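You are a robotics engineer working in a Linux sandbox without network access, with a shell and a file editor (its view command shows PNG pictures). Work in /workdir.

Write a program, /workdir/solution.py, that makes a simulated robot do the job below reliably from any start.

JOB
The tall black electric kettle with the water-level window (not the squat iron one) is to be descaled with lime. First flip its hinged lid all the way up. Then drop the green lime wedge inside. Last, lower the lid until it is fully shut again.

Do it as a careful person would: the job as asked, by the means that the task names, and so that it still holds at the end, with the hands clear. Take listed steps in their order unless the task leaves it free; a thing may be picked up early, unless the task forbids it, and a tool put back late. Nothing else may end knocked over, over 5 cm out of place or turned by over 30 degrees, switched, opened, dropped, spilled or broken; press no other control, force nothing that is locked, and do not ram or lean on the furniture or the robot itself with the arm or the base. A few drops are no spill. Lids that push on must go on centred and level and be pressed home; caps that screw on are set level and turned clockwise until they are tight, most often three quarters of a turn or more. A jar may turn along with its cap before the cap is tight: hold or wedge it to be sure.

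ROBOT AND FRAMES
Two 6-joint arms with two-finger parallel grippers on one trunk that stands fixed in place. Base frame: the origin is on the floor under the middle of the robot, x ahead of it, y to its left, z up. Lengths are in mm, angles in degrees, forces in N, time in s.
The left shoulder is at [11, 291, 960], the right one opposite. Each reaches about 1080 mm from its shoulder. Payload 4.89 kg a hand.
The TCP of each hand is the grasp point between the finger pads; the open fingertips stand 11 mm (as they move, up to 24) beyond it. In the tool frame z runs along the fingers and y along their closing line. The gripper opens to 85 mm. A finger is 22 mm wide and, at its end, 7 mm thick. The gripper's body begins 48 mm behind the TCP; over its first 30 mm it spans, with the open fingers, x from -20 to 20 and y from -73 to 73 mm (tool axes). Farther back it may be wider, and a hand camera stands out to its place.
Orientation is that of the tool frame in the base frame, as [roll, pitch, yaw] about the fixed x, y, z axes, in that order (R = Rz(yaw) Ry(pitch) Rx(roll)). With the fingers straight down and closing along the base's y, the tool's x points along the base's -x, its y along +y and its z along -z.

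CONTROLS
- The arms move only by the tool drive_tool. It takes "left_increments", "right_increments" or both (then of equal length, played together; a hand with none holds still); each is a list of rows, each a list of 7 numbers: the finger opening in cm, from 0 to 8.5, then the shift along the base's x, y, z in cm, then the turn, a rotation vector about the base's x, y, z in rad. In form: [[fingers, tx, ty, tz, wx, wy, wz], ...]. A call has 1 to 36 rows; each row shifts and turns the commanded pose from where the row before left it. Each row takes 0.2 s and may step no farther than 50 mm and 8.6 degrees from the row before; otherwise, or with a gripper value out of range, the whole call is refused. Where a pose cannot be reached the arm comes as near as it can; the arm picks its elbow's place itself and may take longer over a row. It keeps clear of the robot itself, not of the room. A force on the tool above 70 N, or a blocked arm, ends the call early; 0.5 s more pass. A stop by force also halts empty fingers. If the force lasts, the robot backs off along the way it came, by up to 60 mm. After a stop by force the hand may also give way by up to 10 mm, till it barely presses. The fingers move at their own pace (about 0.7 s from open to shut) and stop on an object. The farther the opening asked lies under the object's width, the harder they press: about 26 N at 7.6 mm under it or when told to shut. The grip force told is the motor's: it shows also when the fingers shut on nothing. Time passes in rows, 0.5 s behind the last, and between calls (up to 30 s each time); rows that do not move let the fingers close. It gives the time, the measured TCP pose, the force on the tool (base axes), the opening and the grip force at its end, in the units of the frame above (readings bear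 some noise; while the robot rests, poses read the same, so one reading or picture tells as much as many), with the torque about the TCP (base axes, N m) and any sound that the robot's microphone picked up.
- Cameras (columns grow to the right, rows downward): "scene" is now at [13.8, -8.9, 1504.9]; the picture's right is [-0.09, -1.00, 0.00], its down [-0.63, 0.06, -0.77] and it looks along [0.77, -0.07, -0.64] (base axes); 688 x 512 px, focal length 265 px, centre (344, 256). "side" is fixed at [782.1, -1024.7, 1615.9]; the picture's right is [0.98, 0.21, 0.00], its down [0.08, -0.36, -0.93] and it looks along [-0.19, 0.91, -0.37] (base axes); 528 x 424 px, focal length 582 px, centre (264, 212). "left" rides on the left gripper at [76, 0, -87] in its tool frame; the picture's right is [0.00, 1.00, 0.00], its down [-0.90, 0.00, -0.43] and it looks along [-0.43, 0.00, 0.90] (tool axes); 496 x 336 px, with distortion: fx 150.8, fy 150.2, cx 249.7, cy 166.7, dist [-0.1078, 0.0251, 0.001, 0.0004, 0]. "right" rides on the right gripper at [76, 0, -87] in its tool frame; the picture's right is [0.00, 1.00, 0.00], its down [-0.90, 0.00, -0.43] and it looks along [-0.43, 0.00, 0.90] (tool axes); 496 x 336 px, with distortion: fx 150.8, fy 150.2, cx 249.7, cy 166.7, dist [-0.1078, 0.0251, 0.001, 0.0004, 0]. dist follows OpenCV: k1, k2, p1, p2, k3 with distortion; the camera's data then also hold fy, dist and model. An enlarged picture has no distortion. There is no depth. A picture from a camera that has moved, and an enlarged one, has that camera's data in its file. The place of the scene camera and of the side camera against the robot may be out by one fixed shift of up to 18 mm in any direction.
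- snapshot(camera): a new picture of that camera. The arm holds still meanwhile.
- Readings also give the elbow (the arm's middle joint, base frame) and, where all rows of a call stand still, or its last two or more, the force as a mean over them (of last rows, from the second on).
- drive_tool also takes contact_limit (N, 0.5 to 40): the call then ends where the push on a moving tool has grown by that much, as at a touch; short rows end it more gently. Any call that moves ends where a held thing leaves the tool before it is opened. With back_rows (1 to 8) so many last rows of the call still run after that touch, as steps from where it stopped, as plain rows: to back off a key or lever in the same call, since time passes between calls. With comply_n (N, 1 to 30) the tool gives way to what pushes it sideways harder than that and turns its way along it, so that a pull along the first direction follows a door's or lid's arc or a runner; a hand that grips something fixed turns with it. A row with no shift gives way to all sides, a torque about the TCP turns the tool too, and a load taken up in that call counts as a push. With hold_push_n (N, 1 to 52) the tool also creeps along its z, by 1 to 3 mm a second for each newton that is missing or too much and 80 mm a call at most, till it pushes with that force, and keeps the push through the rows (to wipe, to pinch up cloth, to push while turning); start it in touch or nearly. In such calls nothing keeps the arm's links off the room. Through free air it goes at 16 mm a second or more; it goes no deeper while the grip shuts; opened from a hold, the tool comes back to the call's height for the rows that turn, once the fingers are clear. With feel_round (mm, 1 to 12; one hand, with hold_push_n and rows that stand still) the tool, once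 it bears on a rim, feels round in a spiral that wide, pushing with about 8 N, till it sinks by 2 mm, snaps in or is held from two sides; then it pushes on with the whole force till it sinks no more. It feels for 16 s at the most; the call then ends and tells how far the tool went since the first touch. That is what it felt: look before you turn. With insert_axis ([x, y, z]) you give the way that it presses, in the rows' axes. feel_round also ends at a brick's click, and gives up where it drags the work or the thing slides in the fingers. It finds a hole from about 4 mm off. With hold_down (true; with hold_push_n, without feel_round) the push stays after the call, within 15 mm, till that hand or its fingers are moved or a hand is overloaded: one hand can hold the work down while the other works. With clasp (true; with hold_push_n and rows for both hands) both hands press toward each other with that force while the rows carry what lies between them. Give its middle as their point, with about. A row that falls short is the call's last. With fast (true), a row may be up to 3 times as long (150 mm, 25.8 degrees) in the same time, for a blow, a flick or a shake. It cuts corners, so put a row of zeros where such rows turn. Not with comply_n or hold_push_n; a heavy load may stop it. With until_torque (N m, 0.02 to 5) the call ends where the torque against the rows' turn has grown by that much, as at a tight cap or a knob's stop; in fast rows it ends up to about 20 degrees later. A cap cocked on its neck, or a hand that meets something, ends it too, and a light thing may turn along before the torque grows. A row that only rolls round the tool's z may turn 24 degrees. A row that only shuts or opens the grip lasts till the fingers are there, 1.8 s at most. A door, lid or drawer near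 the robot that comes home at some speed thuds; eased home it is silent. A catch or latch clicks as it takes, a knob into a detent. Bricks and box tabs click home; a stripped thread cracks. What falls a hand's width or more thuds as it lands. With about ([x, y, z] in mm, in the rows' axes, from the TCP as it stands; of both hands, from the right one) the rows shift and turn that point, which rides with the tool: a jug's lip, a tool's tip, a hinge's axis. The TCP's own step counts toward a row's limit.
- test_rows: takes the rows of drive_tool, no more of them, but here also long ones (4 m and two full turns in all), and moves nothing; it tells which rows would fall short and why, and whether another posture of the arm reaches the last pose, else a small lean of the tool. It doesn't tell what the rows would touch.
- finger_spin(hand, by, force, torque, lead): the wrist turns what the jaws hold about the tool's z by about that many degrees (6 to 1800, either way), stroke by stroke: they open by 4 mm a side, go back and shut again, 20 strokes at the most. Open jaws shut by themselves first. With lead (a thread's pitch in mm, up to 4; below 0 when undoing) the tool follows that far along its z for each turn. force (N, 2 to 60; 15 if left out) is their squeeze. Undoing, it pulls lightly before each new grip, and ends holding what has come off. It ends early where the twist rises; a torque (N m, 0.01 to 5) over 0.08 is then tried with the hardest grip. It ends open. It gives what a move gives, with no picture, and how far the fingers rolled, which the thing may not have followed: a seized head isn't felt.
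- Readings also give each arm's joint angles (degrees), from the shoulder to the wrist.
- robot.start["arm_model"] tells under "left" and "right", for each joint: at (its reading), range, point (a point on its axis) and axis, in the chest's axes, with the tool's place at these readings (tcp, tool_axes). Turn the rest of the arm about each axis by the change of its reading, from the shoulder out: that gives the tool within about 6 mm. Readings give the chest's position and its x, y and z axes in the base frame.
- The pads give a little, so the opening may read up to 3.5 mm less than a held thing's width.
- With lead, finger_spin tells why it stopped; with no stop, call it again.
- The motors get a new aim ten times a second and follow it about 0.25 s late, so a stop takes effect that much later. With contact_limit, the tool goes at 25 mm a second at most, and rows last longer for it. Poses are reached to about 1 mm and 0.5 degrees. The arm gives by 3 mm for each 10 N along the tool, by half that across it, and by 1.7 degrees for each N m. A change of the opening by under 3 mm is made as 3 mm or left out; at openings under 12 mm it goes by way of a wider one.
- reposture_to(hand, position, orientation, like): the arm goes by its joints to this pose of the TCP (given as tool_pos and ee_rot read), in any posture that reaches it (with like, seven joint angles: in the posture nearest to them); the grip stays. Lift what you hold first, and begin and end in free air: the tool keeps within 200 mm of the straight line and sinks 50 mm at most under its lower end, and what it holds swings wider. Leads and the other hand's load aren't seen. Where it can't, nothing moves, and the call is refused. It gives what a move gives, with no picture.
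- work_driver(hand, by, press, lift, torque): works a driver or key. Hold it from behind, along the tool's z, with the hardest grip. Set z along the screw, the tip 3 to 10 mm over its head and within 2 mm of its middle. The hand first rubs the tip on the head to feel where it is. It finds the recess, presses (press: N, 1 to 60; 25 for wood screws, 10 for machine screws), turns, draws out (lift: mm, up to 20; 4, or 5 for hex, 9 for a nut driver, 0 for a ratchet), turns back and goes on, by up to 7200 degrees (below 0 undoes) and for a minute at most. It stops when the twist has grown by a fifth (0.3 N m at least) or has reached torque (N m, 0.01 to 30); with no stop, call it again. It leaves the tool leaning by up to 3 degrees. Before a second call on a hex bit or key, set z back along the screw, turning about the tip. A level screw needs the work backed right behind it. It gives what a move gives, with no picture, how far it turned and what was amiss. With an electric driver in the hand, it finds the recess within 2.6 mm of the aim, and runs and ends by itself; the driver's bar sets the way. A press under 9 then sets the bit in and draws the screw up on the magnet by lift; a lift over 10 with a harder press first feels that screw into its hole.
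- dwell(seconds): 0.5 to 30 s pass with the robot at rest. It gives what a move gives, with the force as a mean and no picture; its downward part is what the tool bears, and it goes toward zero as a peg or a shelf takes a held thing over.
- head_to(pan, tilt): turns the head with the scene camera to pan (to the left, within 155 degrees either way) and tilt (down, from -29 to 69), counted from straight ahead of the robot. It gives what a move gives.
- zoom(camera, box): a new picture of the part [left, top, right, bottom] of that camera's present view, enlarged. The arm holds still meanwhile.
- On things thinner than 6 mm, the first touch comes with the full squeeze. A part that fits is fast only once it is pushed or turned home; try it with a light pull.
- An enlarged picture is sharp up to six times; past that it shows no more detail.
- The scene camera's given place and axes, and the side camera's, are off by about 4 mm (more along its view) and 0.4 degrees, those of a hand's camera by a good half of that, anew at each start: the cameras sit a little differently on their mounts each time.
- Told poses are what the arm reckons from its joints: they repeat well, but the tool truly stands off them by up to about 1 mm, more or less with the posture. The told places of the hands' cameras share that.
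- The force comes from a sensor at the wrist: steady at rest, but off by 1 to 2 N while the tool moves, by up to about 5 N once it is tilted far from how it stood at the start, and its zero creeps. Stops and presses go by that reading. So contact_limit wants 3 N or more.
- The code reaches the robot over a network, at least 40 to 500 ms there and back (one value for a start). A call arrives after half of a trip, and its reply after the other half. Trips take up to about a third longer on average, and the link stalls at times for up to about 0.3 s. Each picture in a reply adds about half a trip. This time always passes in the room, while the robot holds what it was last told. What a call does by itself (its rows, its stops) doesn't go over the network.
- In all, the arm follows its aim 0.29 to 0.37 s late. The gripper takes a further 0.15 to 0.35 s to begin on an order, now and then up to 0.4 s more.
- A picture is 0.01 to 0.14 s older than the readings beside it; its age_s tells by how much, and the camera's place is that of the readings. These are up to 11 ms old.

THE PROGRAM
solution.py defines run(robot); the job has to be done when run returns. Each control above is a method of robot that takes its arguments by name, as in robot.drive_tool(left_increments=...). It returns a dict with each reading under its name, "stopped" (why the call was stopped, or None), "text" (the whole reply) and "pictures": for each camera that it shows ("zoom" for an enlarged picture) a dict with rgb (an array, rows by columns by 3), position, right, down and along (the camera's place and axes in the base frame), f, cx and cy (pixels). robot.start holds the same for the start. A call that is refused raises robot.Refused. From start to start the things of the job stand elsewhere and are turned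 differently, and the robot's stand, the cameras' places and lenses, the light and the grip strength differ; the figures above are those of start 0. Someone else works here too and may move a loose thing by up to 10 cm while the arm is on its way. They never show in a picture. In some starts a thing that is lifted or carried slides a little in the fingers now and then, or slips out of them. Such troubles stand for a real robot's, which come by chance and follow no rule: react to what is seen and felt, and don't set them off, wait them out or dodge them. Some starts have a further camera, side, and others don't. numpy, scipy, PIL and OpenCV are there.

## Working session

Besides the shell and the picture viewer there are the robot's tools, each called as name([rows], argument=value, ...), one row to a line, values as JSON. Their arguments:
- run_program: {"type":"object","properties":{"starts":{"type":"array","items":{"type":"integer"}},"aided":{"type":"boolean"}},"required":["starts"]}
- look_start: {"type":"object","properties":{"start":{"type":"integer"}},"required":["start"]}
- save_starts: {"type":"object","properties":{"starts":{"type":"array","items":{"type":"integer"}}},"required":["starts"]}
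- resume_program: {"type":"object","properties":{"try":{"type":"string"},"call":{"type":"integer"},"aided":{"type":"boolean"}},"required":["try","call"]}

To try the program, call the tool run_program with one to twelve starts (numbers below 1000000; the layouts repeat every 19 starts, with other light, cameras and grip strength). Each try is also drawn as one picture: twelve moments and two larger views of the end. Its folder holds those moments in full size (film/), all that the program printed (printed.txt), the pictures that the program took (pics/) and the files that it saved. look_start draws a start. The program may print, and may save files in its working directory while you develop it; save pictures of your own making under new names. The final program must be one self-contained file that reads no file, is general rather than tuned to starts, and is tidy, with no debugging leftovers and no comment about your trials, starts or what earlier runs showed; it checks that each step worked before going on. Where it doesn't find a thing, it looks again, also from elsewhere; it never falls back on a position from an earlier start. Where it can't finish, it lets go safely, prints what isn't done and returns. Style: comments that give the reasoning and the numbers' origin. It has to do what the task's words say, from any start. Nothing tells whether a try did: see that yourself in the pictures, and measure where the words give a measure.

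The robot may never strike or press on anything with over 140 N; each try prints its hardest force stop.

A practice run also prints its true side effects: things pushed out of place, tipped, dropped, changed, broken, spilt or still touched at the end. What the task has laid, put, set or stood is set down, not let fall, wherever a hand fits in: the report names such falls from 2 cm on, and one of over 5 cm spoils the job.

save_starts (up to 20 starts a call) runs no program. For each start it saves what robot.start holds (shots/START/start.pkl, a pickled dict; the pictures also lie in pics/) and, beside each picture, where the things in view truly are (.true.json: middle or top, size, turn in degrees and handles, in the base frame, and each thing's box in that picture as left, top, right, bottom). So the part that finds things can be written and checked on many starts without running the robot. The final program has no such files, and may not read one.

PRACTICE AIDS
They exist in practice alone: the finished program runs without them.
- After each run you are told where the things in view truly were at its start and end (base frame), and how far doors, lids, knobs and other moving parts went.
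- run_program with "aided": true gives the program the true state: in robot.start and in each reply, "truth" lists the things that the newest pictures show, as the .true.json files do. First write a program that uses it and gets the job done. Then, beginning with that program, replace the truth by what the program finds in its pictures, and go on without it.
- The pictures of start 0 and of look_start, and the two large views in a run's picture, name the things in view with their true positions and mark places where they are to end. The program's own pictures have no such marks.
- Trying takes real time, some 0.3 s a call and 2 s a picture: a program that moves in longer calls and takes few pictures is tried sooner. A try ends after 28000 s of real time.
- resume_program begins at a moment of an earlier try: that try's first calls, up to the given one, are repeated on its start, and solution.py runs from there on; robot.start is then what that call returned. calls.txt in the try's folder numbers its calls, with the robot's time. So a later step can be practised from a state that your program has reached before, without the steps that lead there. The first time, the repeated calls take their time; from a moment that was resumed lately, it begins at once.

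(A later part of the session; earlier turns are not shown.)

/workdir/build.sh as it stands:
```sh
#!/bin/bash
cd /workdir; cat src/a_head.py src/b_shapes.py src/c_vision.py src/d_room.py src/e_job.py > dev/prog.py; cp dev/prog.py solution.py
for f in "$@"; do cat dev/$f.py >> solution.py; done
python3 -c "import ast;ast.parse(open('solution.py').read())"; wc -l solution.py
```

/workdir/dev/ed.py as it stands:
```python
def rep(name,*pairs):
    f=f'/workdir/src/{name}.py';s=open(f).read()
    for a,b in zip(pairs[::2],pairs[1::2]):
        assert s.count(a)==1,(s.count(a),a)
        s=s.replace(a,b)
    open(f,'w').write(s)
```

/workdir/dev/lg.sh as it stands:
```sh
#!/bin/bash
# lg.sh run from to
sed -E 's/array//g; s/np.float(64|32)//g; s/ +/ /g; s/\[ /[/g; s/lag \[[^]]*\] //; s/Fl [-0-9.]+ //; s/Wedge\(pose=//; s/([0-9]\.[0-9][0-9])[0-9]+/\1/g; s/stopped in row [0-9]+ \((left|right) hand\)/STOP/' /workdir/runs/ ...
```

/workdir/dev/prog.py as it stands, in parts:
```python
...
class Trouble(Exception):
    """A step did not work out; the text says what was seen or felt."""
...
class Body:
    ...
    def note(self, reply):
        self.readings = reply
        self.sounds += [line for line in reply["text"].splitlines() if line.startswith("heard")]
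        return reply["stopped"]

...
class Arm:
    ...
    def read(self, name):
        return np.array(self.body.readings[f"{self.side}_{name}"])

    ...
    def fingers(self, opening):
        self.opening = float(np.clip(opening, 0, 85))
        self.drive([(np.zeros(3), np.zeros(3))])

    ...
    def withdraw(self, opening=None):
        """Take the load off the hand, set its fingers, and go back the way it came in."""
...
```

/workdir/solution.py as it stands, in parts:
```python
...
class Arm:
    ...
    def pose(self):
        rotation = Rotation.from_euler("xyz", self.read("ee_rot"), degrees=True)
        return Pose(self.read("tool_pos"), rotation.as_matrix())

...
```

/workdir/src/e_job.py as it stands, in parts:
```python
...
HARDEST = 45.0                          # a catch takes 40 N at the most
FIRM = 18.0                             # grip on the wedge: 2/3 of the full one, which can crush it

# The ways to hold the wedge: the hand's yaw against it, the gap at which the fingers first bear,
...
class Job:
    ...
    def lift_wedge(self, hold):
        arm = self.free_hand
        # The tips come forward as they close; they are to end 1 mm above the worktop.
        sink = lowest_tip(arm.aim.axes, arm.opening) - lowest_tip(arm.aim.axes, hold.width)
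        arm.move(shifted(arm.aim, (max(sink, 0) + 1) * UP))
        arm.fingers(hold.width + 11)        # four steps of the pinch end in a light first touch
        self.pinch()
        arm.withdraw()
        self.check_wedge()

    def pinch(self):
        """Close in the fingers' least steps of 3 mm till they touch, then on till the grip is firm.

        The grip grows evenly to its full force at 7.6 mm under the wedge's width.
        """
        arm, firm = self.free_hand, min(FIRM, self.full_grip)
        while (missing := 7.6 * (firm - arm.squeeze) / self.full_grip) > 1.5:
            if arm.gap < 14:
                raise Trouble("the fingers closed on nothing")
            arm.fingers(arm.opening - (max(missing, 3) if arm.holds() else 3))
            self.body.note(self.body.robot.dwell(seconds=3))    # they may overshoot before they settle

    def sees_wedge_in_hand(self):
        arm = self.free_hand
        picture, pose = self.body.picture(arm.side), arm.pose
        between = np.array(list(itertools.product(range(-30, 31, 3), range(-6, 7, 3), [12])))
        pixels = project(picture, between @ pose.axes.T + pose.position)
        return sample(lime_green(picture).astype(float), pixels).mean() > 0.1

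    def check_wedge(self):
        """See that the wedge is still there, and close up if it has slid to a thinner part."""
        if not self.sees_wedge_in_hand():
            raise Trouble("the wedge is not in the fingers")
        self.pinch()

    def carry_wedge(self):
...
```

```bash
cd /workdir && for f in runs/02[1-8]_*/log.txt runs/03[0-3]_*/log.txt; do echo -n "$f "; awk '/^> hold_kettle/{on=1} on&&/= approach/{print prev; exit} {prev=$0}' $f | sed -E 's/.*gap ([0-9.]+) ([0-9.]+).*/\1 \2/'; echo; done | grep " 0\." | sort -k3 -n | head -4; f=$(for f in runs/02[1-8]_*/log.txt runs/03[0-3]_*/log.txt; do awk -v F=$f '/^> hold_kettle/{on=1} on&&/= approach/{if (prev ~ /gap 0.0 12.0/) print F; exit} {prev=$0}' $f; done | head -1); dev/lg.sh $(basename $(dirname $f)) hold_kettle pull_catch | head; grep -v snapshot runs/034_start219/calls.txt | sed -n 55,80p | tr '\n' ';'
```

```text
runs/024_start46/log.txt 0.0 12.0
runs/030_start204/log.txt 0.0 16.1
runs/021_start26/log.txt 0.0 16.3
runs/025_start61/log.txt 0.0 16.9
> hold_kettle 
 22.1 l 6 [814.1 51.8 1169.7] F [0.4 -1.1 0.5] gap 0.0 12.0 
 24.8 l 10 [814. 51.4 1148.1] F [0.3 -1.5 1.8] gap 0.0 12.0 STOP: the force on the tool changed 
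 = approach 1.07
 26.6 l 5 [813.3 51.3 1147.6] F [0.5 -2.9 15.7] gap 0.0 11.8 
 27.8 l 2 [813.2 51.3 1147.5] F [0.5 -2.8 19.7] gap 0.0 12.1 
> take_knob 
 29.6 r 4 [754.3 -29.5 1185.3] F [-0.7 0.8 -3. ] gap 48.1 0.0 
 34.0 r 18 [811.2 -18.3 1158. ] F [-0.8 1. -3. ] gap 48.1 0.1 
 = approach -0.71
66 103.5 s dwell;67 105.2 s drive_tool;68 108.8 s dwell;69 110.6 s drive_tool;70 114.2 s dwell;71 116.3 s drive_tool;72 120.0 s dwell;73 122.5 s drive_tool;75 130.0 s drive_tool;76 135.9 s drive_tool;77 140.1 s drive_tool;78 142.1 s drive_tool;79 143.2 s head_to;81 143.8 s zoom;82 149.1 s drive_tool;84 150.4 s drive_tool;86 155.8 s drive_tool;87 156.8 s drive_tool;88 158.3 s drive_tool;89 160.0 s drive_tool;90 163.6 s dwell;91 165.3 s drive_tool;92 169.0 s dwell;93 170.7 s drive_tool;94 174.3 s dwell;95 176.1 s drive_tool;
```

View /workdir/runs/034_start219/film.png

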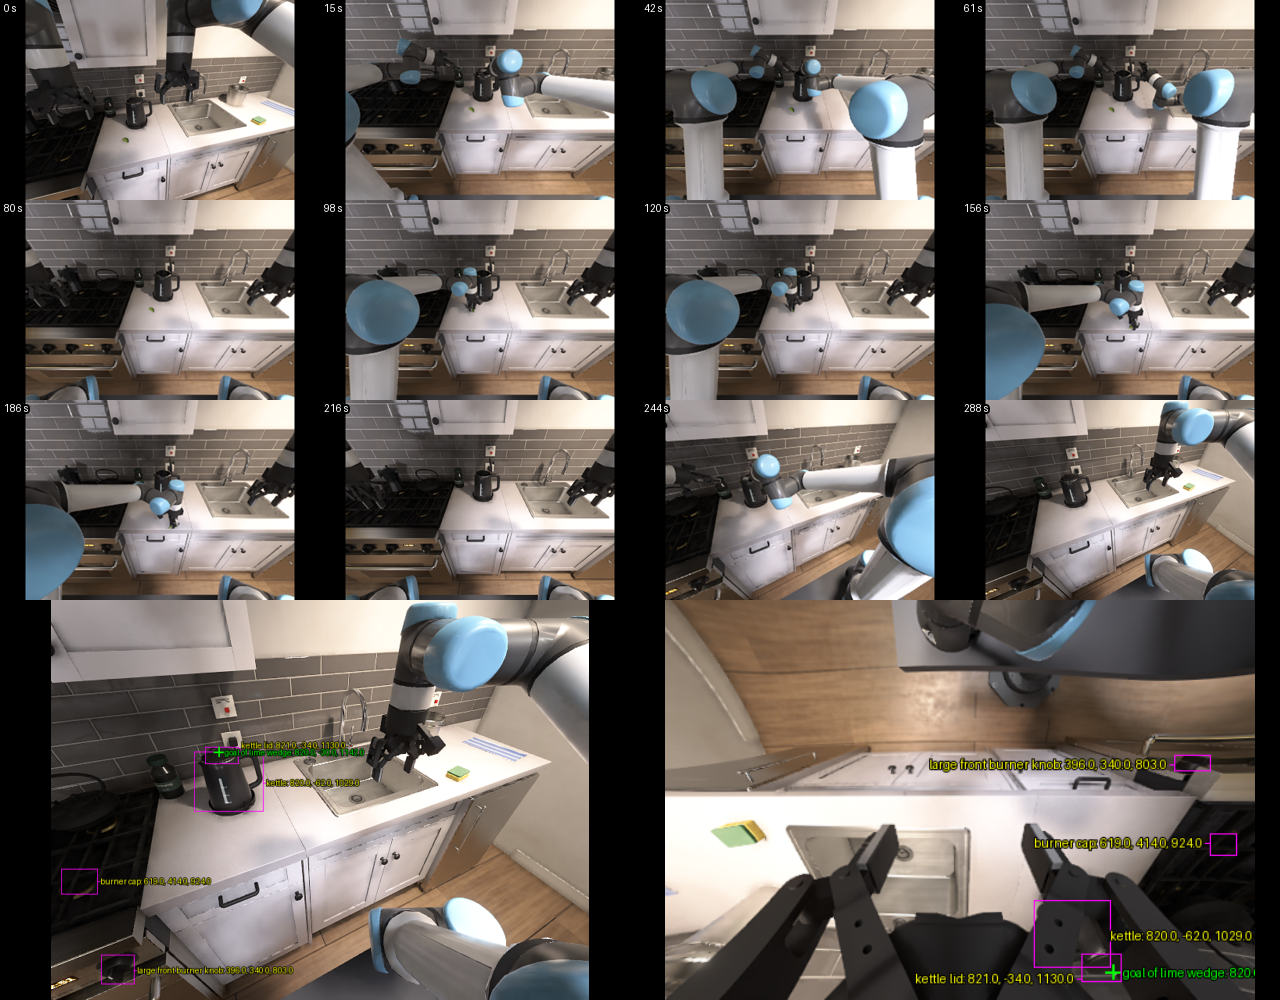

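```bash
cd /workdir/dev && python3 - <<'EOF'
from ed import rep
rep('e_job',
"""        print(f"kettle at {self.kettle.pose.round(1)}")
""", "",
"""        print(f"spout felt {-lower:+.1f} mm from where it was seen")
""", "")
EOF
cd /workdir && ./build.sh && grep -n "print(\|open(\|truth" solution.py; md5sum solution.py
```

```text
1079 solution.py
911:        print(f"lid pressed with {push:.0f} N, {'a' if self.body.heard('click') else 'no'} click")
1060:            print(f"done: {name}")
1063:            print(f"{name}: {trouble}")
1067:            print(f"letting go: {trouble}")
1079:        print("NOT DONE:", "; ".join(name for name, _, _ in steps))
c96dcc185f381650fc26eaa61beaf05f  solution.py
```

run_program(starts=[220,221,222,223,224,225,226,227,228,229,230,231])

```text
start 220: the program ran to its end; ended at 251 s after 126 calls; force stops 0; side effects: none; picture: runs/035_start220/film.png
truly, at the start (base frame, mm): kettle lid middle [821.0, 15.0, 1130.0], turned to -0.0 degrees (shut 0.0, open 82.0); lime wedge middle [517.0, 268.0, 928.0], turned -94.0 degrees; kettle middle [820.0, -13.0, 1029.0], turned -90.0 degrees
truly, at the end (base frame, mm): kettle lid middle [820.0, 16.0, 1130.0], turned to -0.0 degrees (shut 0.0, open 82.0); lime wedge middle [803.0, -22.0, 958.0], turned -74.0 degrees; kettle middle [819.0, -12.0, 1029.0], turned -90.0 degrees; burner cap middle [619.0, 464.0, 924.0], turned -90.0 degrees; large front burner knob middle [396.0, 390.0, 803.0], turned to 0.0 degrees (shut 0.0, open 170.0)
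truly, parts that move: kettle lid turns from 0 (shut) to 82 (open) degrees: -0 at the start, -0 to 82 on the way, -0 at the end; large front burner knob turns from 0 (shut) to 170 (open) degrees: 0 at the start, 0 to 0 on the way, 0 at the end; kettle switch turns from 0 (shut) to 14 (open) degrees: 0 at the start, 0 to 0 on the way, 0 at the end; iron kettle handle turns from -105 (shut) to 105 (open) degrees: -0 at the start, -0 to -0 on the way, -0 at the end; cooker wall switch slides from 0 (shut) to 16 (open) mm: 16 at the start, 16 to 16 on the way, 16 at the end; pan drawer slides from 0 (shut) to 400 (open) mm: 0 at the start, 0 to 0 on the way, 0 at the end; kettle burner knob turns from 0 (shut) to 170 (open) degrees: 0 at the start, 0 to 0 on the way, 0 at the end
done: find the kettle
done: flip the lid up
done: drop the wedge in
lid pressed with 17 N, a click
done: shut the lid
done: clear the hands

start 221: the program ran to its end; ended at 260 s after 124 calls; force stops 0; side effects: none; picture: runs/035_start221/film.png
truly, at the start (base frame, mm): kettle lid middle [821.0, 14.0, 1130.0], turned to -0.0 degrees (shut 0.0, open 82.0); lime wedge middle [788.0, 238.0, 928.0], turned 49.0 degrees; kettle middle [820.0, -14.0, 1029.0], turned -90.0 degrees
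truly, at the end (base frame, mm): kettle lid middle [821.0, 14.0, 1130.0], turned to -0.0 degrees (shut 0.0, open 82.0); lime wedge middle [824.0, -27.0, 958.0], turned -90.0 degrees; kettle middle [820.0, -14.0, 1029.0], turned -89.0 degrees; burner cap middle [619.0, 464.0, 924.0], turned -90.0 degrees; large front burner knob middle [396.0, 390.0, 803.0], turned to 0.0 degrees (shut 0.0, open 170.0)
truly, parts that move: kettle lid turns from 0 (shut) to 82 (open) degrees: -0 at the start, -0 to 82 on the way, -0 at the end; large front burner knob turns from 0 (shut) to 170 (open) degrees: 0 at the start, 0 to 0 on the way, 0 at the end; kettle switch turns from 0 (shut) to 14 (open) degrees: 0 at the start, 0 to 0 on the way, 0 at the end; cooker wall switch slides from 0 (shut) to 16 (open) mm: 16 at the start, 16 to 16 on the way, 16 at the end; iron kettle handle turns from -105 (shut) to 105 (open) degrees: -0 at the start, -0 to -0 on the way, -0 at the end; pan drawer slides from 0 (shut) to 400 (open) mm: 0 at the start, 0 to 0 on the way, 0 at the end
done: find the kettle
done: flip the lid up
done: drop the wedge in
lid pressed with 18 N, a click
done: shut the lid
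done: clear the hands

start 222: the program ran to its end; ended at 326 s after 142 calls; force stops 0; side effects: none; picture: runs/035_start222/film.png
truly, at the start (base frame, mm): kettle lid middle [820.0, -86.0, 1130.0], turned to -0.0 degrees (shut 0.0, open 82.0); lime wedge middle [638.0, 40.0, 928.0], turned 170.0 degrees; kettle middle [820.0, -114.0, 1029.0], turned -90.0 degrees
truly, at the end (base frame, mm): kettle lid middle [819.0, -85.0, 1130.0], turned to -0.0 degrees (shut 0.0, open 82.0); lime wedge middle [861.0, -89.0, 955.0], turned -42.0 degrees; kettle middle [819.0, -113.0, 1029.0], turned -90.0 degrees; burner cap middle [619.0, 364.0, 924.0], turned -90.0 degrees; large front burner knob middle [396.0, 290.0, 803.0], turned to 0.0 degrees (shut 0.0, open 170.0); kettle burner knob middle [396.0, 517.0, 803.0], turned to 0.0 degrees (shut 0.0, open 170.0)
truly, parts that move: kettle lid turns from 0 (shut) to 82 (open) degrees: -0 at the start, -0 to 82 on the way, -0 at the end; large front burner knob turns from 0 (shut) to 170 (open) degrees: 0 at the start, 0 to 0 on the way, 0 at the end; kettle burner knob turns from 0 (shut) to 170 (open) degrees: 0 at the start, 0 to 0 on the way, 0 at the end; kettle switch turns from 0 (shut) to 14 (open) degrees: 0 at the start, 0 to 0 on the way, 0 at the end; iron kettle handle turns from -105 (shut) to 105 (open) degrees: -0 at the start, -0 to -0 on the way, -0 at the end; cooker wall switch slides from 0 (shut) to 16 (open) mm: 16 at the start, 16 to 16 on the way, 16 at the end; pan drawer slides from 0 (shut) to 400 (open) mm: 0 at the start, 0 to 0 on the way, 0 at the end
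done: find the kettle
done: flip the lid up
drop the wedge in: stopped in row 22 (left hand): the held thing left the tool; the commanded pose is now the measured one
done: drop the wedge in
lid pressed with 20 N, a click
done: shut the lid
done: clear the hands

start 223: the program ran to its end; ended at 240 s after 117 calls; force stops 0; side effects: none; picture: runs/035_start223/film.png
truly, at the start (base frame, mm): kettle lid middle [871.0, -36.0, 1130.0], turned to -0.0 degrees (shut 0.0, open 82.0); lime wedge middle [705.0, 87.0, 928.0], turned -126.0 degrees; kettle middle [870.0, -64.0, 1029.0], turned -90.0 degrees
truly, at the end (base frame, mm): kettle lid middle [870.0, -36.0, 1130.0], turned to -0.0 degrees (shut 0.0, open 82.0); lime wedge middle [901.0, 3.0, 950.0], turned 175.0 degrees; kettle middle [870.0, -64.0, 1029.0], turned -90.0 degrees; large front burner knob middle [446.0, 340.0, 803.0], turned to 0.0 degrees (shut 0.0, open 170.0); burner cap middle [669.0, 414.0, 924.0], turned -90.0 degrees
truly, parts that move: kettle lid turns from 0 (shut) to 82 (open) degrees: -0 at the start, -0 to 82 on the way, -0 at the end; large front burner knob turns from 0 (shut) to 170 (open) degrees: 0 at the start, 0 to 0 on the way, 0 at the end; kettle switch turns from 0 (shut) to 14 (open) degrees: 0 at the start, 0 to 0 on the way, 0 at the end; iron kettle handle turns from -105 (shut) to 105 (open) degrees: -0 at the start, -0 to -0 on the way, -0 at the end; cooker wall switch slides from 0 (shut) to 16 (open) mm: 16 at the start, 16 to 16 on the way, 16 at the end; pan drawer slides from 0 (shut) to 400 (open) mm: 0 at the start, 0 to 0 on the way, 0 at the end
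done: find the kettle
done: flip the lid up
done: drop the wedge in
lid pressed with 18 N, a click
done: shut the lid
done: clear the hands

start 224: the program ran to its end; ended at 212 s after 120 calls; force stops 0; side effects: none; picture: runs/035_start224/film.png
truly, at the start (base frame, mm): kettle lid middle [821.0, -36.0, 1130.0], turned to -0.0 degrees (shut 0.0, open 82.0); lime wedge middle [590.0, 57.0, 928.0], turned -160.0 degrees; kettle middle [820.0, -64.0, 1029.0], turned -90.0 degrees
truly, at the end (base frame, mm): kettle lid middle [819.0, -35.0, 1130.0], turned to -0.0 degrees (shut 0.0, open 82.0); lime wedge middle [862.0, 4.0, 949.0], turned 147.0 degrees; kettle middle [819.0, -63.0, 1029.0], turned -90.0 degrees; burner cap middle [619.0, 414.0, 924.0], turned -90.0 degrees; large front burner knob middle [396.0, 340.0, 803.0], turned to 0.0 degrees (shut 0.0, open 170.0)
truly, parts that move: kettle lid turns from 0 (shut) to 82 (open) degrees: -0 at the start, -0 to 82 on the way, -0 at the end; large front burner knob turns from 0 (shut) to 170 (open) degrees: 0 at the start, 0 to 0 on the way, 0 at the end; kettle switch turns from 0 (shut) to 14 (open) degrees: 0 at the start, 0 to 0 on the way, 0 at the end; iron kettle handle turns from -105 (shut) to 105 (open) degrees: -0 at the start, -0 to -0 on the way, -0 at the end; cooker wall switch slides from 0 (shut) to 16 (open) mm: 16 at the start, 16 to 16 on the way, 16 at the end; pan drawer slides from 0 (shut) to 400 (open) mm: 0 at the start, 0 to 0 on the way, 0 at the end
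done: find the kettle
done: flip the lid up
done: drop the wedge in
lid pressed with 17 N, a click
done: shut the lid
done: clear the hands

start 225: the program ran to its end; ended at 208 s after 122 calls; force stops 0; side effects: none; picture: runs/035_start225/film.png
truly, at the start (base frame, mm): kettle lid middle [771.0, -36.0, 1130.0], turned to -0.0 degrees (shut 0.0, open 82.0); lime wedge middle [592.0, 73.0, 928.0], turned -135.0 degrees; kettle middle [770.0, -64.0, 1029.0], turned -90.0 degrees
truly, at the end (base frame, mm): kettle lid middle [770.0, -36.0, 1130.0], turned to -0.0 degrees (shut 0.0, open 82.0); lime wedge middle [820.0, -8.0, 950.0], turned 121.0 degrees; kettle middle [770.0, -64.0, 1029.0], turned -90.0 degrees; burner cap middle [569.0, 414.0, 924.0], turned -90.0 degrees; large front burner knob middle [346.0, 340.0, 803.0], turned to 0.0 degrees (shut 0.0, open 170.0); kettle burner knob middle [346.0, 567.0, 803.0], turned to 0.0 degrees (shut 0.0, open 170.0)
truly, parts that move: kettle lid turns from 0 (shut) to 82 (open) degrees: -0 at the start, -0 to 82 on the way, -0 at the end; large front burner knob turns from 0 (shut) to 170 (open) degrees: 0 at the start, 0 to 0 on the way, 0 at the end; kettle burner knob turns from 0 (shut) to 170 (open) degrees: 0 at the start, 0 to 0 on the way, 0 at the end; kettle switch turns from 0 (shut) to 14 (open) degrees: 0 at the start, 0 to 0 on the way, 0 at the end; cooker wall switch slides from 0 (shut) to 16 (open) mm: 16 at the start, 16 to 16 on the way, 16 at the end; iron kettle handle turns from -105 (shut) to 105 (open) degrees: -0 at the start, -0 to -0 on the way, -0 at the end; pan drawer slides from 0 (shut) to 400 (open) mm: 0 at the start, 0 to 0 on the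 way, 0 at the end
done: find the kettle
done: flip the lid up
done: drop the wedge in
lid pressed with 16 N, a click
done: shut the lid
done: clear the hands

start 226: the program ran to its end; ended at 258 s after 130 calls; force stops 0; side effects: lime wedge broken; picture: runs/035_start226/film.png
truly, at the start (base frame, mm): kettle lid middle [871.0, -36.0, 1130.0], turned to -0.0 degrees (shut 0.0, open 82.0); lime wedge middle [886.0, 109.0, 928.0], turned 142.0 degrees; kettle middle [870.0, -64.0, 1029.0], turned -90.0 degrees
truly, at the end (base frame, mm): kettle lid middle [871.0, -35.0, 1130.0], turned to -0.0 degrees (shut 0.0, open 82.0); lime wedge middle [870.0, -61.0, 954.0], turned 47.0 degrees; kettle middle [871.0, -63.0, 1029.0], turned -89.0 degrees; large front burner knob middle [446.0, 340.0, 803.0], turned to 0.0 degrees (shut 0.0, open 170.0); burner cap middle [669.0, 414.0, 924.0], turned -90.0 degrees
truly, parts that move: kettle lid turns from 0 (shut) to 82 (open) degrees: -0 at the start, -0 to 82 on the way, -0 at the end; large front burner knob turns from 0 (shut) to 170 (open) degrees: 0 at the start, 0 to 0 on the way, 0 at the end; kettle switch turns from 0 (shut) to 14 (open) degrees: 0 at the start, 0 to 0 on the way, 0 at the end; iron kettle handle turns from -105 (shut) to 105 (open) degrees: -0 at the start, -0 to -0 on the way, -0 at the end; cooker wall switch slides from 0 (shut) to 16 (open) mm: 16 at the start, 16 to 16 on the way, 16 at the end; pan drawer slides from 0 (shut) to 400 (open) mm: 0 at the start, 0 to 0 on the way, 0 at the end
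done: find the kettle
done: flip the lid up
done: drop the wedge in
lid pressed with 17 N, a click
done: shut the lid
done: clear the hands

start 227: the program ran to its end; ended at 254 s after 121 calls; force stops 0; side effects: none; picture: runs/035_start227/film.png
truly, at the start (base frame, mm): kettle lid middle [820.0, -86.0, 1130.0], turned to -0.0 degrees (shut 0.0, open 82.0); lime wedge middle [643.0, 11.0, 928.0], turned 150.0 degrees; kettle middle [820.0, -114.0, 1029.0], turned -90.0 degrees
truly, at the end (base frame, mm): kettle lid middle [819.0, -85.0, 1130.0], turned to -0.0 degrees (shut 0.0, open 82.0); lime wedge middle [837.0, -44.0, 950.0], turned -152.0 degrees; kettle middle [818.0, -113.0, 1029.0], turned -90.0 degrees; burner cap middle [619.0, 364.0, 924.0], turned -90.0 degrees; large front burner knob middle [396.0, 290.0, 803.0], turned to 0.0 degrees (shut 0.0, open 170.0); kettle burner knob middle [396.0, 517.0, 803.0], turned to 0.0 degrees (shut 0.0, open 170.0)
truly, parts that move: kettle lid turns from 0 (shut) to 82 (open) degrees: -0 at the start, -0 to 82 on the way, -0 at the end; large front burner knob turns from 0 (shut) to 170 (open) degrees: 0 at the start, 0 to 0 on the way, 0 at the end; kettle burner knob turns from 0 (shut) to 170 (open) degrees: 0 at the start, 0 to 0 on the way, 0 at the end; kettle switch turns from 0 (shut) to 14 (open) degrees: 0 at the start, 0 to 0 on the way, 0 at the end; iron kettle handle turns from -105 (shut) to 105 (open) degrees: -0 at the start, -0 to -0 on the way, -0 at the end; cooker wall switch slides from 0 (shut) to 16 (open) mm: 16 at the start, 16 to 16 on the way, 16 at the end; pan drawer slides from 0 (shut) to 400 (open) mm: 0 at the start, 0 to 0 on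 the way, 0 at the end
done: find the kettle
done: flip the lid up
done: drop the wedge in
lid pressed with 20 N, a click
done: shut the lid
done: clear the hands

start 228: the program ran to its end; ended at 206 s after 122 calls; force stops 0; side effects: none; picture: runs/035_start228/film.png
truly, at the start (base frame, mm): kettle lid middle [771.0, 15.0, 1130.0], turned to -0.0 degrees (shut 0.0, open 82.0); lime wedge middle [490.0, 24.0, 928.0], turned -126.0 degrees; kettle middle [770.0, -13.0, 1029.0], turned -90.0 degrees
truly, at the end (base frame, mm): kettle lid middle [770.0, 16.0, 1130.0], turned to -0.0 degrees (shut 0.0, open 82.0); lime wedge middle [755.0, -20.0, 950.0], turned -60.0 degrees; kettle middle [769.0, -12.0, 1029.0], turned -90.0 degrees; burner cap middle [569.0, 464.0, 924.0], turned -90.0 degrees; large front burner knob middle [346.0, 390.0, 803.0], turned to 0.0 degrees (shut 0.0, open 170.0)
truly, parts that move: kettle lid turns from 0 (shut) to 82 (open) degrees: -0 at the start, -0 to 82 on the way, -0 at the end; large front burner knob turns from 0 (shut) to 170 (open) degrees: 0 at the start, 0 to 0 on the way, 0 at the end; kettle switch turns from 0 (shut) to 14 (open) degrees: 0 at the start, 0 to 0 on the way, 0 at the end; iron kettle handle turns from -105 (shut) to 105 (open) degrees: -0 at the start, -0 to -0 on the way, -0 at the end; cooker wall switch slides from 0 (shut) to 16 (open) mm: 16 at the start, 16 to 16 on the way, 16 at the end; pan drawer slides from 0 (shut) to 400 (open) mm: 0 at the start, 0 to 0 on the way, 0 at the end
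done: find the kettle
done: flip the lid up
done: drop the wedge in
lid pressed with 19 N, a click
done: shut the lid
done: clear the hands

start 229: the program ran to its end; ended at 225 s after 118 calls; force stops 0; side effects: none; picture: runs/035_start229/film.png
truly, at the start (base frame, mm): kettle lid middle [871.0, 15.0, 1130.0], turned to -0.0 degrees (shut 0.0, open 82.0); lime wedge middle [623.0, 79.0, 928.0], turned -104.0 degrees; kettle middle [870.0, -13.0, 1029.0], turned -90.0 degrees
truly, at the end (base frame, mm): kettle lid middle [871.0, 15.0, 1130.0], turned to -0.0 degrees (shut 0.0, open 82.0); lime wedge middle [879.0, -23.0, 958.0], turned -59.0 degrees; kettle middle [871.0, -13.0, 1029.0], turned -90.0 degrees; large front burner knob middle [446.0, 390.0, 803.0], turned to 0.0 degrees (shut 0.0, open 170.0); burner cap middle [669.0, 464.0, 924.0], turned -90.0 degrees
truly, parts that move: kettle lid turns from 0 (shut) to 82 (open) degrees: -0 at the start, -0 to 82 on the way, -0 at the end; large front burner knob turns from 0 (shut) to 170 (open) degrees: 0 at the start, 0 to 0 on the way, 0 at the end; kettle switch turns from 0 (shut) to 14 (open) degrees: 0 at the start, 0 to 0 on the way, 0 at the end; iron kettle handle turns from -105 (shut) to 105 (open) degrees: -0 at the start, -0 to -0 on the way, -0 at the end; cooker wall switch slides from 0 (shut) to 16 (open) mm: 16 at the start, 16 to 16 on the way, 16 at the end; pan drawer slides from 0 (shut) to 400 (open) mm: 0 at the start, 0 to 0 on the way, 0 at the end
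done: find the kettle
done: flip the lid up
done: drop the wedge in
lid pressed with 16 N, a click
done: shut the lid
done: clear the hands

start 230: the program ran to its end; ended at 236 s after 122 calls; force stops 0; side effects: none; picture: runs/035_start230/film.png
truly, at the start (base frame, mm): kettle lid middle [771.0, 15.0, 1130.0], turned to -0.0 degrees (shut 0.0, open 82.0); lime wedge middle [752.0, 225.0, 928.0], turned -136.0 degrees; kettle middle [770.0, -13.0, 1029.0], turned -90.0 degrees
truly, at the end (base frame, mm): kettle lid middle [769.0, 15.0, 1130.0], turned to -0.0 degrees (shut 0.0, open 82.0); lime wedge middle [807.0, 25.0, 958.0], turned 163.0 degrees; kettle middle [769.0, -13.0, 1029.0], turned -90.0 degrees; burner cap middle [569.0, 464.0, 924.0], turned -90.0 degrees; large front burner knob middle [346.0, 390.0, 803.0], turned to 0.0 degrees (shut 0.0, open 170.0)
truly, parts that move: kettle lid turns from 0 (shut) to 82 (open) degrees: -0 at the start, -0 to 82 on the way, -0 at the end; large front burner knob turns from 0 (shut) to 170 (open) degrees: 0 at the start, 0 to 0 on the way, 0 at the end; kettle switch turns from 0 (shut) to 14 (open) degrees: 0 at the start, 0 to 0 on the way, 0 at the end; iron kettle handle turns from -105 (shut) to 105 (open) degrees: -0 at the start, -0 to -0 on the way, -0 at the end; cooker wall switch slides from 0 (shut) to 16 (open) mm: 16 at the start, 16 to 16 on the way, 16 at the end; pan drawer slides from 0 (shut) to 400 (open) mm: 0 at the start, 0 to 0 on the way, 0 at the end
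done: find the kettle
done: flip the lid up
done: drop the wedge in
lid pressed with 18 N, a click
done: shut the lid
done: clear the hands

start 231: the program ran to its end; ended at 234 s after 124 calls; force stops 0; side effects: none; picture: runs/035_start231/film.png
truly, at the start (base frame, mm): kettle lid middle [871.0, 15.0, 1130.0], turned to -0.0 degrees (shut 0.0, open 82.0); lime wedge middle [658.0, 203.0, 928.0], turned -89.0 degrees; kettle middle [870.0, -13.0, 1029.0], turned -90.0 degrees
truly, at the end (base frame, mm): kettle lid middle [870.0, 15.0, 1130.0], turned to -0.0 degrees (shut 0.0, open 82.0); lime wedge middle [875.0, -21.0, 958.0], turned -34.0 degrees; kettle middle [869.0, -13.0, 1029.0], turned -90.0 degrees; large front burner knob middle [446.0, 390.0, 803.0], turned to 0.0 degrees (shut 0.0, open 170.0); burner cap middle [669.0, 464.0, 924.0], turned -90.0 degrees
truly, parts that move: kettle lid turns from 0 (shut) to 82 (open) degrees: -0 at the start, -0 to 82 on the way, -0 at the end; large front burner knob turns from 0 (shut) to 170 (open) degrees: 0 at the start, 0 to 0 on the way, 0 at the end; kettle switch turns from 0 (shut) to 14 (open) degrees: 0 at the start, 0 to 0 on the way, 0 at the end; iron kettle handle turns from -105 (shut) to 105 (open) degrees: -0 at the start, -0 to -0 on the way, -0 at the end; cooker wall switch slides from 0 (shut) to 16 (open) mm: 16 at the start, 16 to 16 on the way, 16 at the end; pan drawer slides from 0 (shut) to 400 (open) mm: 0 at the start, 0 to 0 on the way, 0 at the end
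done: find the kettle
done: flip the lid up
done: drop the wedge in
lid pressed with 23 N, a click
done: shut the lid
done: clear the hands
```

```bash
cd /workdir && cp solution.py dev/final_035.py && sed -n 50,100p runs/035_start226/calls.txt | tr '\n' ';'; ./build.sh hook
```

```text
50 78.3 s snapshot;51 78.7 s zoom;52 79.2 s snapshot;53 79.7 s zoom;54 84.7 s drive_tool;55 89.1 s drive_tool;56 90.4 s head_to;57 90.8 s snapshot;58 91.3 s zoom;59 98.4 s drive_tool;60 98.7 s snapshot;61 100.8 s drive_tool;62 101.1 s snapshot;63 106.4 s drive_tool;64 107.5 s drive_tool;65 109.1 s drive_tool;66 110.9 s drive_tool;67 114.7 s dwell;68 116.5 s drive_tool;69 120.3 s dwell;70 122.0 s drive_tool;71 125.9 s dwell;72 127.6 s drive_tool;73 131.5 s dwell;74 133.7 s drive_tool;75 137.5 s dwell;76 139.6 s drive_tool;77 143.4 s dwell;78 145.9 s drive_tool;79 146.3 s snapshot;80 149.0 s drive_tool;81 154.4 s drive_tool;82 154.7 s snapshot;83 155.1 s zoom;84 155.6 s snapshot;85 160.0 s drive_tool;86 163.7 s drive_tool;87 165.3 s drive_tool;88 167.2 s drive_tool;89 173.3 s drive_tool;90 175.3 s drive_tool;91 176.6 s head_to;92 176.9 s snapshot;93 178.7 s head_to;94 179.0 s snapshot;95 181.1 s head_to;96 181.4 s snapshot;97 186.1 s drive_tool;98 186.4 s snapshot;99 191.3 s drive_tool;100 195.7 s drive_tool;1114 solution.py
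```

run_program(starts=[226])

```text
start 226: the program ran to its end; ended at 261 s after 130 calls; force stops 0; side effects: lime wedge broken; picture: runs/036_start226/film.png
truly, at the start (base frame, mm): kettle lid middle [871.0, -36.0, 1130.0], turned to -0.0 degrees (shut 0.0, open 82.0); lime wedge middle [886.0, 109.0, 928.0], turned 142.0 degrees; kettle middle [870.0, -64.0, 1029.0], turned -90.0 degrees
truly, at the end (base frame, mm): kettle lid middle [871.0, -35.0, 1130.0], turned to -0.0 degrees (shut 0.0, open 82.0); lime wedge middle [876.0, -59.0, 954.0], turned 89.0 degrees; kettle middle [871.0, -63.0, 1029.0], turned -89.0 degrees; large front burner knob middle [446.0, 340.0, 803.0], turned to 0.0 degrees (shut 0.0, open 170.0); burner cap middle [669.0, 414.0, 924.0], turned -90.0 degrees
truly, parts that move: kettle lid turns from 0 (shut) to 82 (open) degrees: -0 at the start, -0 to 82 on the way, -0 at the end; large front burner knob turns from 0 (shut) to 170 (open) degrees: 0 at the start, 0 to 0 on the way, 0 at the end; kettle switch turns from 0 (shut) to 14 (open) degrees: 0 at the start, 0 to 0 on the way, 0 at the end; iron kettle handle turns from -105 (shut) to 105 (open) degrees: -0 at the start, -0 to -0 on the way, -0 at the end; cooker wall switch slides from 0 (shut) to 16 (open) mm: 16 at the start, 16 to 16 on the way, 16 at the end; pan drawer slides from 0 (shut) to 400 (open) mm: 0 at the start, 0 to 0 on the way, 0 at the end
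done: find the kettle
done: flip the lid up
done: drop the wedge in
lid pressed with 20 N, a click
done: shut the lid
done: clear the hands
```

```bash
cd /workdir && dev/lg.sh 036_start226 hold_kettle take_knob | head -3; dev/lg.sh 036_start226 pick_wedge search_wedge | grep -v fit_kettle; cat > solution.py <<'EOF'
def run(robot):
    r = robot.start
    print(r["t"], r["left_finger_gap"], r["left_finger_force"], r["left_tool_pos"], r["left_wrist_force"])
EOF
```

```text
> hold_kettle 
 30.4 l 7 [867.6 47.9 1169.5] F [-1.7 -1.6 2.2] gap 0.0 24.3 
 32.9 l 11 [868.1 50.2 1149.5] F [-1.3 -1.5 3.8] gap 0.0 24.0 STOP: the force on the tool changed 
> pick_wedge 
 = wedge_grip (0, ([885.2, 105.2, 939. ]), [0.21, -0.15, -0.97], (0.0))
 97.4 l 26 [869.9 116.5 1006.6] F [-0.9 -0.2 0.5] gap 47.2 0.2 
 ~ find_wedge ([885.6, 109.7, 915.7, 318.8]), on_skin=False, misfit=(1.41))
 = wedge_grip (0, ([885.5, 109.8, 939. ]), [0.19, -0.17, -0.97], (0.0))
 99.8 l 1 [872.8 121.7 1006.4] F [-0.6 -0.6 0.4] gap 47.2 0.0 
 ~ find_wedge ([885.7, 110.1, 915.7, -40.9]), on_skin=False, misfit=(1.54))
 105.3 l 21 [885.8 109.3 938.5] F [-0.5 -0.4 1.9] gap 47.6 0.8 STOP: the force on the tool changed 
 = approach 0.60
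 106.5 l 1 [886. 109.4 941.4] F [-0.2 -0.3 0.9] gap 47.2 0.1 
 108.1 l 1 [886. 109.4 941.3] F [-0.2 -0.4 0.6] gap 34.4 0.1 
 109.9 l 1 [886. 109.4 941.3] F [-0.3 -0.1 0.5] gap 31.2 0.1 
 115.4 l 1 [886. 109.4 941.3] F [-0.2 0. 0.5] gap 28.4 0.1 
 121.0 l 1 [886. 109.4 941.3] F [-0.2 0.2 0.8] gap 25.2 0.0 
 126.6 l 1 [886. 109.4 941.3] F [-0.3 -0.1 0.9] gap 23.6 3.2 
 132.5 l 1 [885.8 109.4 941.7] F [-0.3 -0.3 -0.2] gap 20.4 12.2 
 138.5 l 1 [885.9 109.4 941.6] F [-0.3 -0.6 0. ] gap 19.6 22.0 
 144.8 l 8 [872.4 121.3 1009.6] F [-0.6 -0.6 -0.3] gap 19.6 22.3 
 = sees_wedge_in_hand True
> carry_wedge 
 147.8 l 8 [703.5 84.6 990.3] F [0.2 0.4 -0.4] gap 19.6 22.1 
> survey 
 153.2 l 22 [703.8 83.6 1215.2] F [0.1 -3.1 1.2] gap 19.6 21.5 
 = sees_wedge_in_hand True
 158.8 l 16 [865.4 -21.4 1179.2] F [-1. -1.6 1.6] gap 19.6 22.5 
 162.5 l 14 [866.2 -21. 1129.5] F [-0.7 -2.2 2.1] gap 19.2 22.4 
 = approach -0.74
 164.0 l 1 [866.2 -21. 1129.5] F [-0.6 -1.7 1.9] gap 39.2 0.0 ['heard: thud'] 
 166.2 l 6 [866.5 -21. 1179.4] F [-0.3 -1.7 1.4] gap 39.2 0.1 
```

resume_program(try="035_start226", call=77)

```text
start 226: the program ran to its end; ended at 144 s after 0 calls; force stops 0; side effects: lime wedge broken; lime wedge is still touched; picture: runs/037_start226/film.png
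truly, at the start (base frame, mm): kettle lid middle [871.0, -36.0, 1130.0], turned to -0.0 degrees (shut 0.0, open 82.0); lime wedge middle [886.0, 109.0, 928.0], turned 142.0 degrees; kettle middle [870.0, -64.0, 1029.0], turned -90.0 degrees
truly, at the end (base frame, mm): kettle lid middle [871.0, -85.0, 1187.0], turned to 81.9 degrees (shut 0.0, open 82.0); lime wedge middle [887.0, 109.0, 928.0], turned 139.0 degrees; kettle middle [870.0, -64.0, 1029.0], turned -90.0 degrees; kettle base middle [870.0, -32.0, 926.0], turned -90.0 degrees; darjeeling tea jar middle [1040.0, 195.0, 996.0], turned -104.0 degrees; kettle switch middle [774.0, -88.0, 953.0], turned to 0.0 degrees (shut 0.0, open 14.0); pan drawer middle [726.0, 25.0, 764.0], slid to 0.0 (shut 0.0, open 400.0); kettle base cord middle [1069.0, -75.0, 945.0]; right pan grate middle [803.0, 410.0, 928.0], turned -90.0 degrees; burner cap middle [939.0, 424.0, 924.0], turned -90.0 degrees; kettle base plug middle [1123.0, -100.0, 1070.0], turned -90.0 degrees; iron kettle lid middle [950.0, 444.0, 1031.0], turned -90.0 degrees; cast iron kettle middle [953.0, 465.0, 989.0], turned 82.0 degrees; iron kettle handle middle [950.0, 444.0, 1089.0], turned to -0.0 degrees (shut -105.0, open 105.0); burner cap middle [669.0, 414.0, 924.0], turned -90.0 degrees; cooker wall switch middle [1118.0, -108.0, 1210.0], slid to 16.0 (shut 0.0, open 16.0)
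truly, parts that move: kettle lid turns from 0 (shut) to 82 (open) degrees: -0 at the start, -0 to 82 on the way, 81.9 at the end; large front burner knob turns from 0 (shut) to 170 (open) degrees: 0 at the start, 0 to 0 on the way, 0 at the end; kettle switch turns from 0 (shut) to 14 (open) degrees: 0 at the start, 0 to 0 on the way, 0 at the end; iron kettle handle turns from -105 (shut) to 105 (open) degrees: -0 at the start, -0 to -0 on the way, -0 at the end; cooker wall switch slides from 0 (shut) to 16 (open) mm: 16 at the start, 16 to 16 on the way, 16 at the end; pan drawer slides from 0 (shut) to 400 (open) mm: 0 at the start, 0 to 0 on the way, 0 at the end
143.4 19.6 21.7 [885.4, 108.9, 942.1] [-0.1, -0.1, -0.2]
```

resume_program(try="035_start226", call=75)

```text
start 226: the program ran to its end; ended at 138 s after 0 calls; force stops 0; side effects: lime wedge is still touched; picture: runs/038_start226/film.png
truly, at the start (base frame, mm): kettle lid middle [871.0, -36.0, 1130.0], turned to -0.0 degrees (shut 0.0, open 82.0); lime wedge middle [886.0, 109.0, 928.0], turned 142.0 degrees; kettle middle [870.0, -64.0, 1029.0], turned -90.0 degrees
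truly, at the end (base frame, mm): kettle lid middle [871.0, -85.0, 1187.0], turned to 81.9 degrees (shut 0.0, open 82.0); lime wedge middle [887.0, 109.0, 928.0], turned 139.0 degrees; kettle middle [870.0, -64.0, 1029.0], turned -90.0 degrees; kettle base middle [870.0, -32.0, 926.0], turned -90.0 degrees; darjeeling tea jar middle [1040.0, 195.0, 996.0], turned -104.0 degrees; kettle switch middle [774.0, -88.0, 953.0], turned to 0.0 degrees (shut 0.0, open 14.0); pan drawer middle [726.0, 25.0, 764.0], slid to 0.0 (shut 0.0, open 400.0); kettle base cord middle [1069.0, -75.0, 945.0]; right pan grate middle [803.0, 410.0, 928.0], turned -90.0 degrees; burner cap middle [939.0, 424.0, 924.0], turned -90.0 degrees; kettle base plug middle [1123.0, -100.0, 1070.0], turned -90.0 degrees; iron kettle lid middle [950.0, 444.0, 1031.0], turned -90.0 degrees; cast iron kettle middle [953.0, 465.0, 989.0], turned 82.0 degrees; iron kettle handle middle [950.0, 444.0, 1089.0], turned to -0.0 degrees (shut -105.0, open 105.0); burner cap middle [669.0, 414.0, 924.0], turned -90.0 degrees; cooker wall switch middle [1118.0, -108.0, 1210.0], slid to 16.0 (shut 0.0, open 16.0)
truly, parts that move: kettle lid turns from 0 (shut) to 82 (open) degrees: -0 at the start, -0 to 82 on the way, 81.9 at the end; large front burner knob turns from 0 (shut) to 170 (open) degrees: 0 at the start, 0 to 0 on the way, 0 at the end; kettle switch turns from 0 (shut) to 14 (open) degrees: 0 at the start, 0 to 0 on the way, 0 at the end; iron kettle handle turns from -105 (shut) to 105 (open) degrees: -0 at the start, -0 to -0 on the way, -0 at the end; cooker wall switch slides from 0 (shut) to 16 (open) mm: 16 at the start, 16 to 16 on the way, 16 at the end; pan drawer slides from 0 (shut) to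 400 (open) mm: 0 at the start, 0 to 0 on the way, 0 at the end
137.5 20.8 11.4 [885.4, 108.9, 942.1] [-0.1, -0.2, 0.2]
```

```bash
cd /workdir && for r in 012_start0 013_start0; do echo == $r; cut -c1-200 runs/$r/printed.txt | head; tail -25 runs/$r/solution.py | cut -c1-170; done
```

```text
== 012_start0
100.2 16.3 25.9 [{'name': 'lime wedge', 'centre': [771.0, 17.0, 1113.0], 'size': [54.0, 26.0, 25.0], 'yaw': -45.0, 'tilt': 53, 'foot_top_z': [1083.0, 1143.0]}]
def run(robot):
    r=robot.start
    print(r['t'],r.get('left_finger_gap'),r.get('left_finger_force'),[t for t in r.get('truth',[]) if 'lime' in t['name']])
    robot.zoom(camera='left',box=[190,150,310,270])
== 013_start0
94.5 19.6 25.9 [{'name': 'lime wedge', 'centre': [650.0, 170.0, 1205.0], 'size': [54.0, 26.0, 25.0], 'yaw': -54.0, 'tilt': 60, 'foot_top_z': [1175.0, 1235.0]}]
def run(robot):
    r=robot.start
    print(r['t'],r.get('left_finger_gap'),r.get('left_finger_force'),[t for t in r.get('truth',[]) if 'lime' in t['name']])
    robot.zoom(camera='left',box=[190,150,310,270])
```

```bash
cd /workdir && cat > solution.py <<'EOF'
def run(robot):
    def go(o):
        robot.drive_tool(left_increments=[[o / 10, 0, 0, 0, 0, 0, 0]])
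        r = robot.dwell(seconds=3)
        s = robot.snapshot(camera="left")
        w = [{k: v for k, v in t.items() if k not in ("name", "size", "box")} for t in s.get("truth", []) if "lime" in t["name"]]
        print(o, r["left_finger_gap"], r["left_finger_force"], r["left_wrist_force"], w)
    go(22.5)
    go(15.8)
    robot.zoom(camera="left", box=[200, 150, 300, 250])
EOF
```

```text
(no output)
```

resume_program(try="035_start226", call=73, aided=true)

```text
start 226: the program ran to its end; ended at 143 s after 7 calls; force stops 0; side effects: lime wedge is still touched; picture: runs/039_start226/film.png
truly, at the start (base frame, mm): kettle lid middle [871.0, -36.0, 1130.0], turned to -0.0 degrees (shut 0.0, open 82.0); lime wedge middle [886.0, 109.0, 928.0], turned 142.0 degrees; kettle middle [870.0, -64.0, 1029.0], turned -90.0 degrees
truly, at the end (base frame, mm): kettle lid middle [871.0, -85.0, 1187.0], turned to 81.9 degrees (shut 0.0, open 82.0); lime wedge middle [887.0, 109.0, 928.0], turned 140.0 degrees; kettle middle [870.0, -64.0, 1029.0], turned -90.0 degrees; kettle base middle [870.0, -32.0, 926.0], turned -90.0 degrees; darjeeling tea jar middle [1040.0, 195.0, 996.0], turned -104.0 degrees; kettle switch middle [774.0, -88.0, 953.0], turned to 0.0 degrees (shut 0.0, open 14.0); pan drawer middle [726.0, 25.0, 764.0], slid to 0.0 (shut 0.0, open 400.0); kettle base cord middle [1069.0, -75.0, 945.0]; right pan grate middle [803.0, 410.0, 928.0], turned -90.0 degrees; burner cap middle [939.0, 424.0, 924.0], turned -90.0 degrees; kettle base plug middle [1123.0, -100.0, 1070.0], turned -90.0 degrees; iron kettle lid middle [950.0, 444.0, 1031.0], turned -90.0 degrees; cast iron kettle middle [953.0, 465.0, 989.0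], turned 82.0 degrees; iron kettle handle middle [950.0, 444.0, 1089.0], turned to -0.0 degrees (shut -105.0, open 105.0); burner cap middle [669.0, 414.0, 924.0], turned -90.0 degrees; cooker wall switch middle [1118.0, -108.0, 1210.0], slid to 16.0 (shut 0.0, open 16.0)
truly, parts that move: kettle lid turns from 0 (shut) to 82 (open) degrees: -0 at the start, -0 to 82 on the way, 81.9 at the end; large front burner knob turns from 0 (shut) to 170 (open) degrees: 0 at the start, 0 to 0 on the way, 0 at the end; kettle switch turns from 0 (shut) to 14 (open) degrees: 0 at the start, 0 to 0 on the way, 0 at the end; iron kettle handle turns from -105 (shut) to 105 (open) degrees: -0 at the start, -0 to -0 on the way, -0 at the end; cooker wall switch slides from 0 (shut) to 16 (open) mm: 16 at the start, 16 to 16 on the way, 16 at the end; pan drawer slides from 0 (shut) to 400 (open) mm: 0 at the start, 0 to 0 on the way, 0 at the end
22.5 23.6 3.2 [-0.2, -0.4, 0.0] [{'centre': [886.0, 109.0, 928.0], 'yaw': 141.0, 'tilt': 0, 'foot_top_z': [915.0, 940.0]}]
15.8 20.0 23.7 [-0.1, -0.6, 1.5] [{'centre': [887.0, 109.0, 928.0], 'yaw': 140.0, 'tilt': 1, 'foot_top_z': [915.0, 941.0]}]
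```

```bash
cd /workdir/dev && python3 - <<'EOF'
from ed import rep
s=open('/workdir/src/e_job.py').read()
a=s.index("        arm.fingers(hold.width + 11)"); b=s.index("    def sees_wedge_in_hand")
new='''        arm.fingers(hold.width + 11)
        self.pinch(1.5)
        # From this first touch the grip grows evenly, to its full force at 7.6 mm under the wedge's
        # width. What is missing may be less than the fingers' least step, so they come in afresh.
        opening = arm.opening - 7.6 * (min(FIRM, self.full_grip) - arm.squeeze) / self.full_grip
        arm.fingers(arm.opening + 3)
        self.close_to(opening)
        self.pinch(LOOSE)
        arm.withdraw()
        self.check_wedge()

    def close_to(self, opening):
        """Set the fingers and let them settle: they may overshoot for a second or two."""
        self.free_hand.fingers(opening)
        self.body.note(self.body.robot.dwell(seconds=3))

    def pinch(self, force):
        """Close in the fingers' least steps of 3 mm till they press with `force`."""
        arm = self.free_hand
        while arm.squeeze < force:
            if arm.gap < 14:
                raise Trouble("the fingers closed on nothing")
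            self.close_to(arm.opening - 3)

'''
open('/workdir/src/e_job.py','w').write(s[:a]+new+s[b:])
rep('e_job',
"""FIRM = 18.0                             # grip on the wedge: 2/3 of the full one, which can crush it
""",
"""FIRM = 17.0                             # the grip on the wedge; over 20 the pads' edges can crush it
LOOSE = 6.0                             # under this, one more step (up to 13 N) is still safe
""",
"""            raise Trouble("the wedge is not in the fingers")
        self.pinch()
""",
"""            raise Trouble("the wedge is not in the fingers")
        self.pinch(LOOSE)
""",
"""            self.pinch()
            goal,""",
"""            self.pinch(LOOSE)
            goal,""")
EOF
cd /workdir && ./build.sh hook && sed -n '/def lift_wedge/,/def sees_wedge/p' solution.py
```

```text
1122 solution.py
    def lift_wedge(self, hold):
        arm = self.free_hand
        # The tips come forward as they close; they are to end 1 mm above the worktop.
        sink = lowest_tip(arm.aim.axes, arm.opening) - lowest_tip(arm.aim.axes, hold.width)
        arm.move(shifted(arm.aim, (max(sink, 0) + 1) * UP))
        arm.fingers(hold.width + 11)
        self.pinch(1.5)
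        # From this first touch the grip grows evenly, to its full force at 7.6 mm under the wedge's
        # width. What is missing may be less than the fingers' least step, so they come in afresh.
        opening = arm.opening - 7.6 * (min(FIRM, self.full_grip) - arm.squeeze) / self.full_grip
        arm.fingers(arm.opening + 3)
        self.close_to(opening)
        self.pinch(LOOSE)
        arm.withdraw()
        self.check_wedge()

    def close_to(self, opening):
        """Set the fingers and let them settle: they may overshoot for a second or two."""
        self.free_hand.fingers(opening)
        self.body.note(self.body.robot.dwell(seconds=3))

    def pinch(self, force):
        """Close in the fingers' least steps of 3 mm till they press with `force`."""
        arm = self.free_hand
        while arm.squeeze < force:
            if arm.gap < 14:
                raise Trouble("the fingers closed on nothing")
            self.close_to(arm.opening - 3)

    def sees_wedge_in_hand(self):
```

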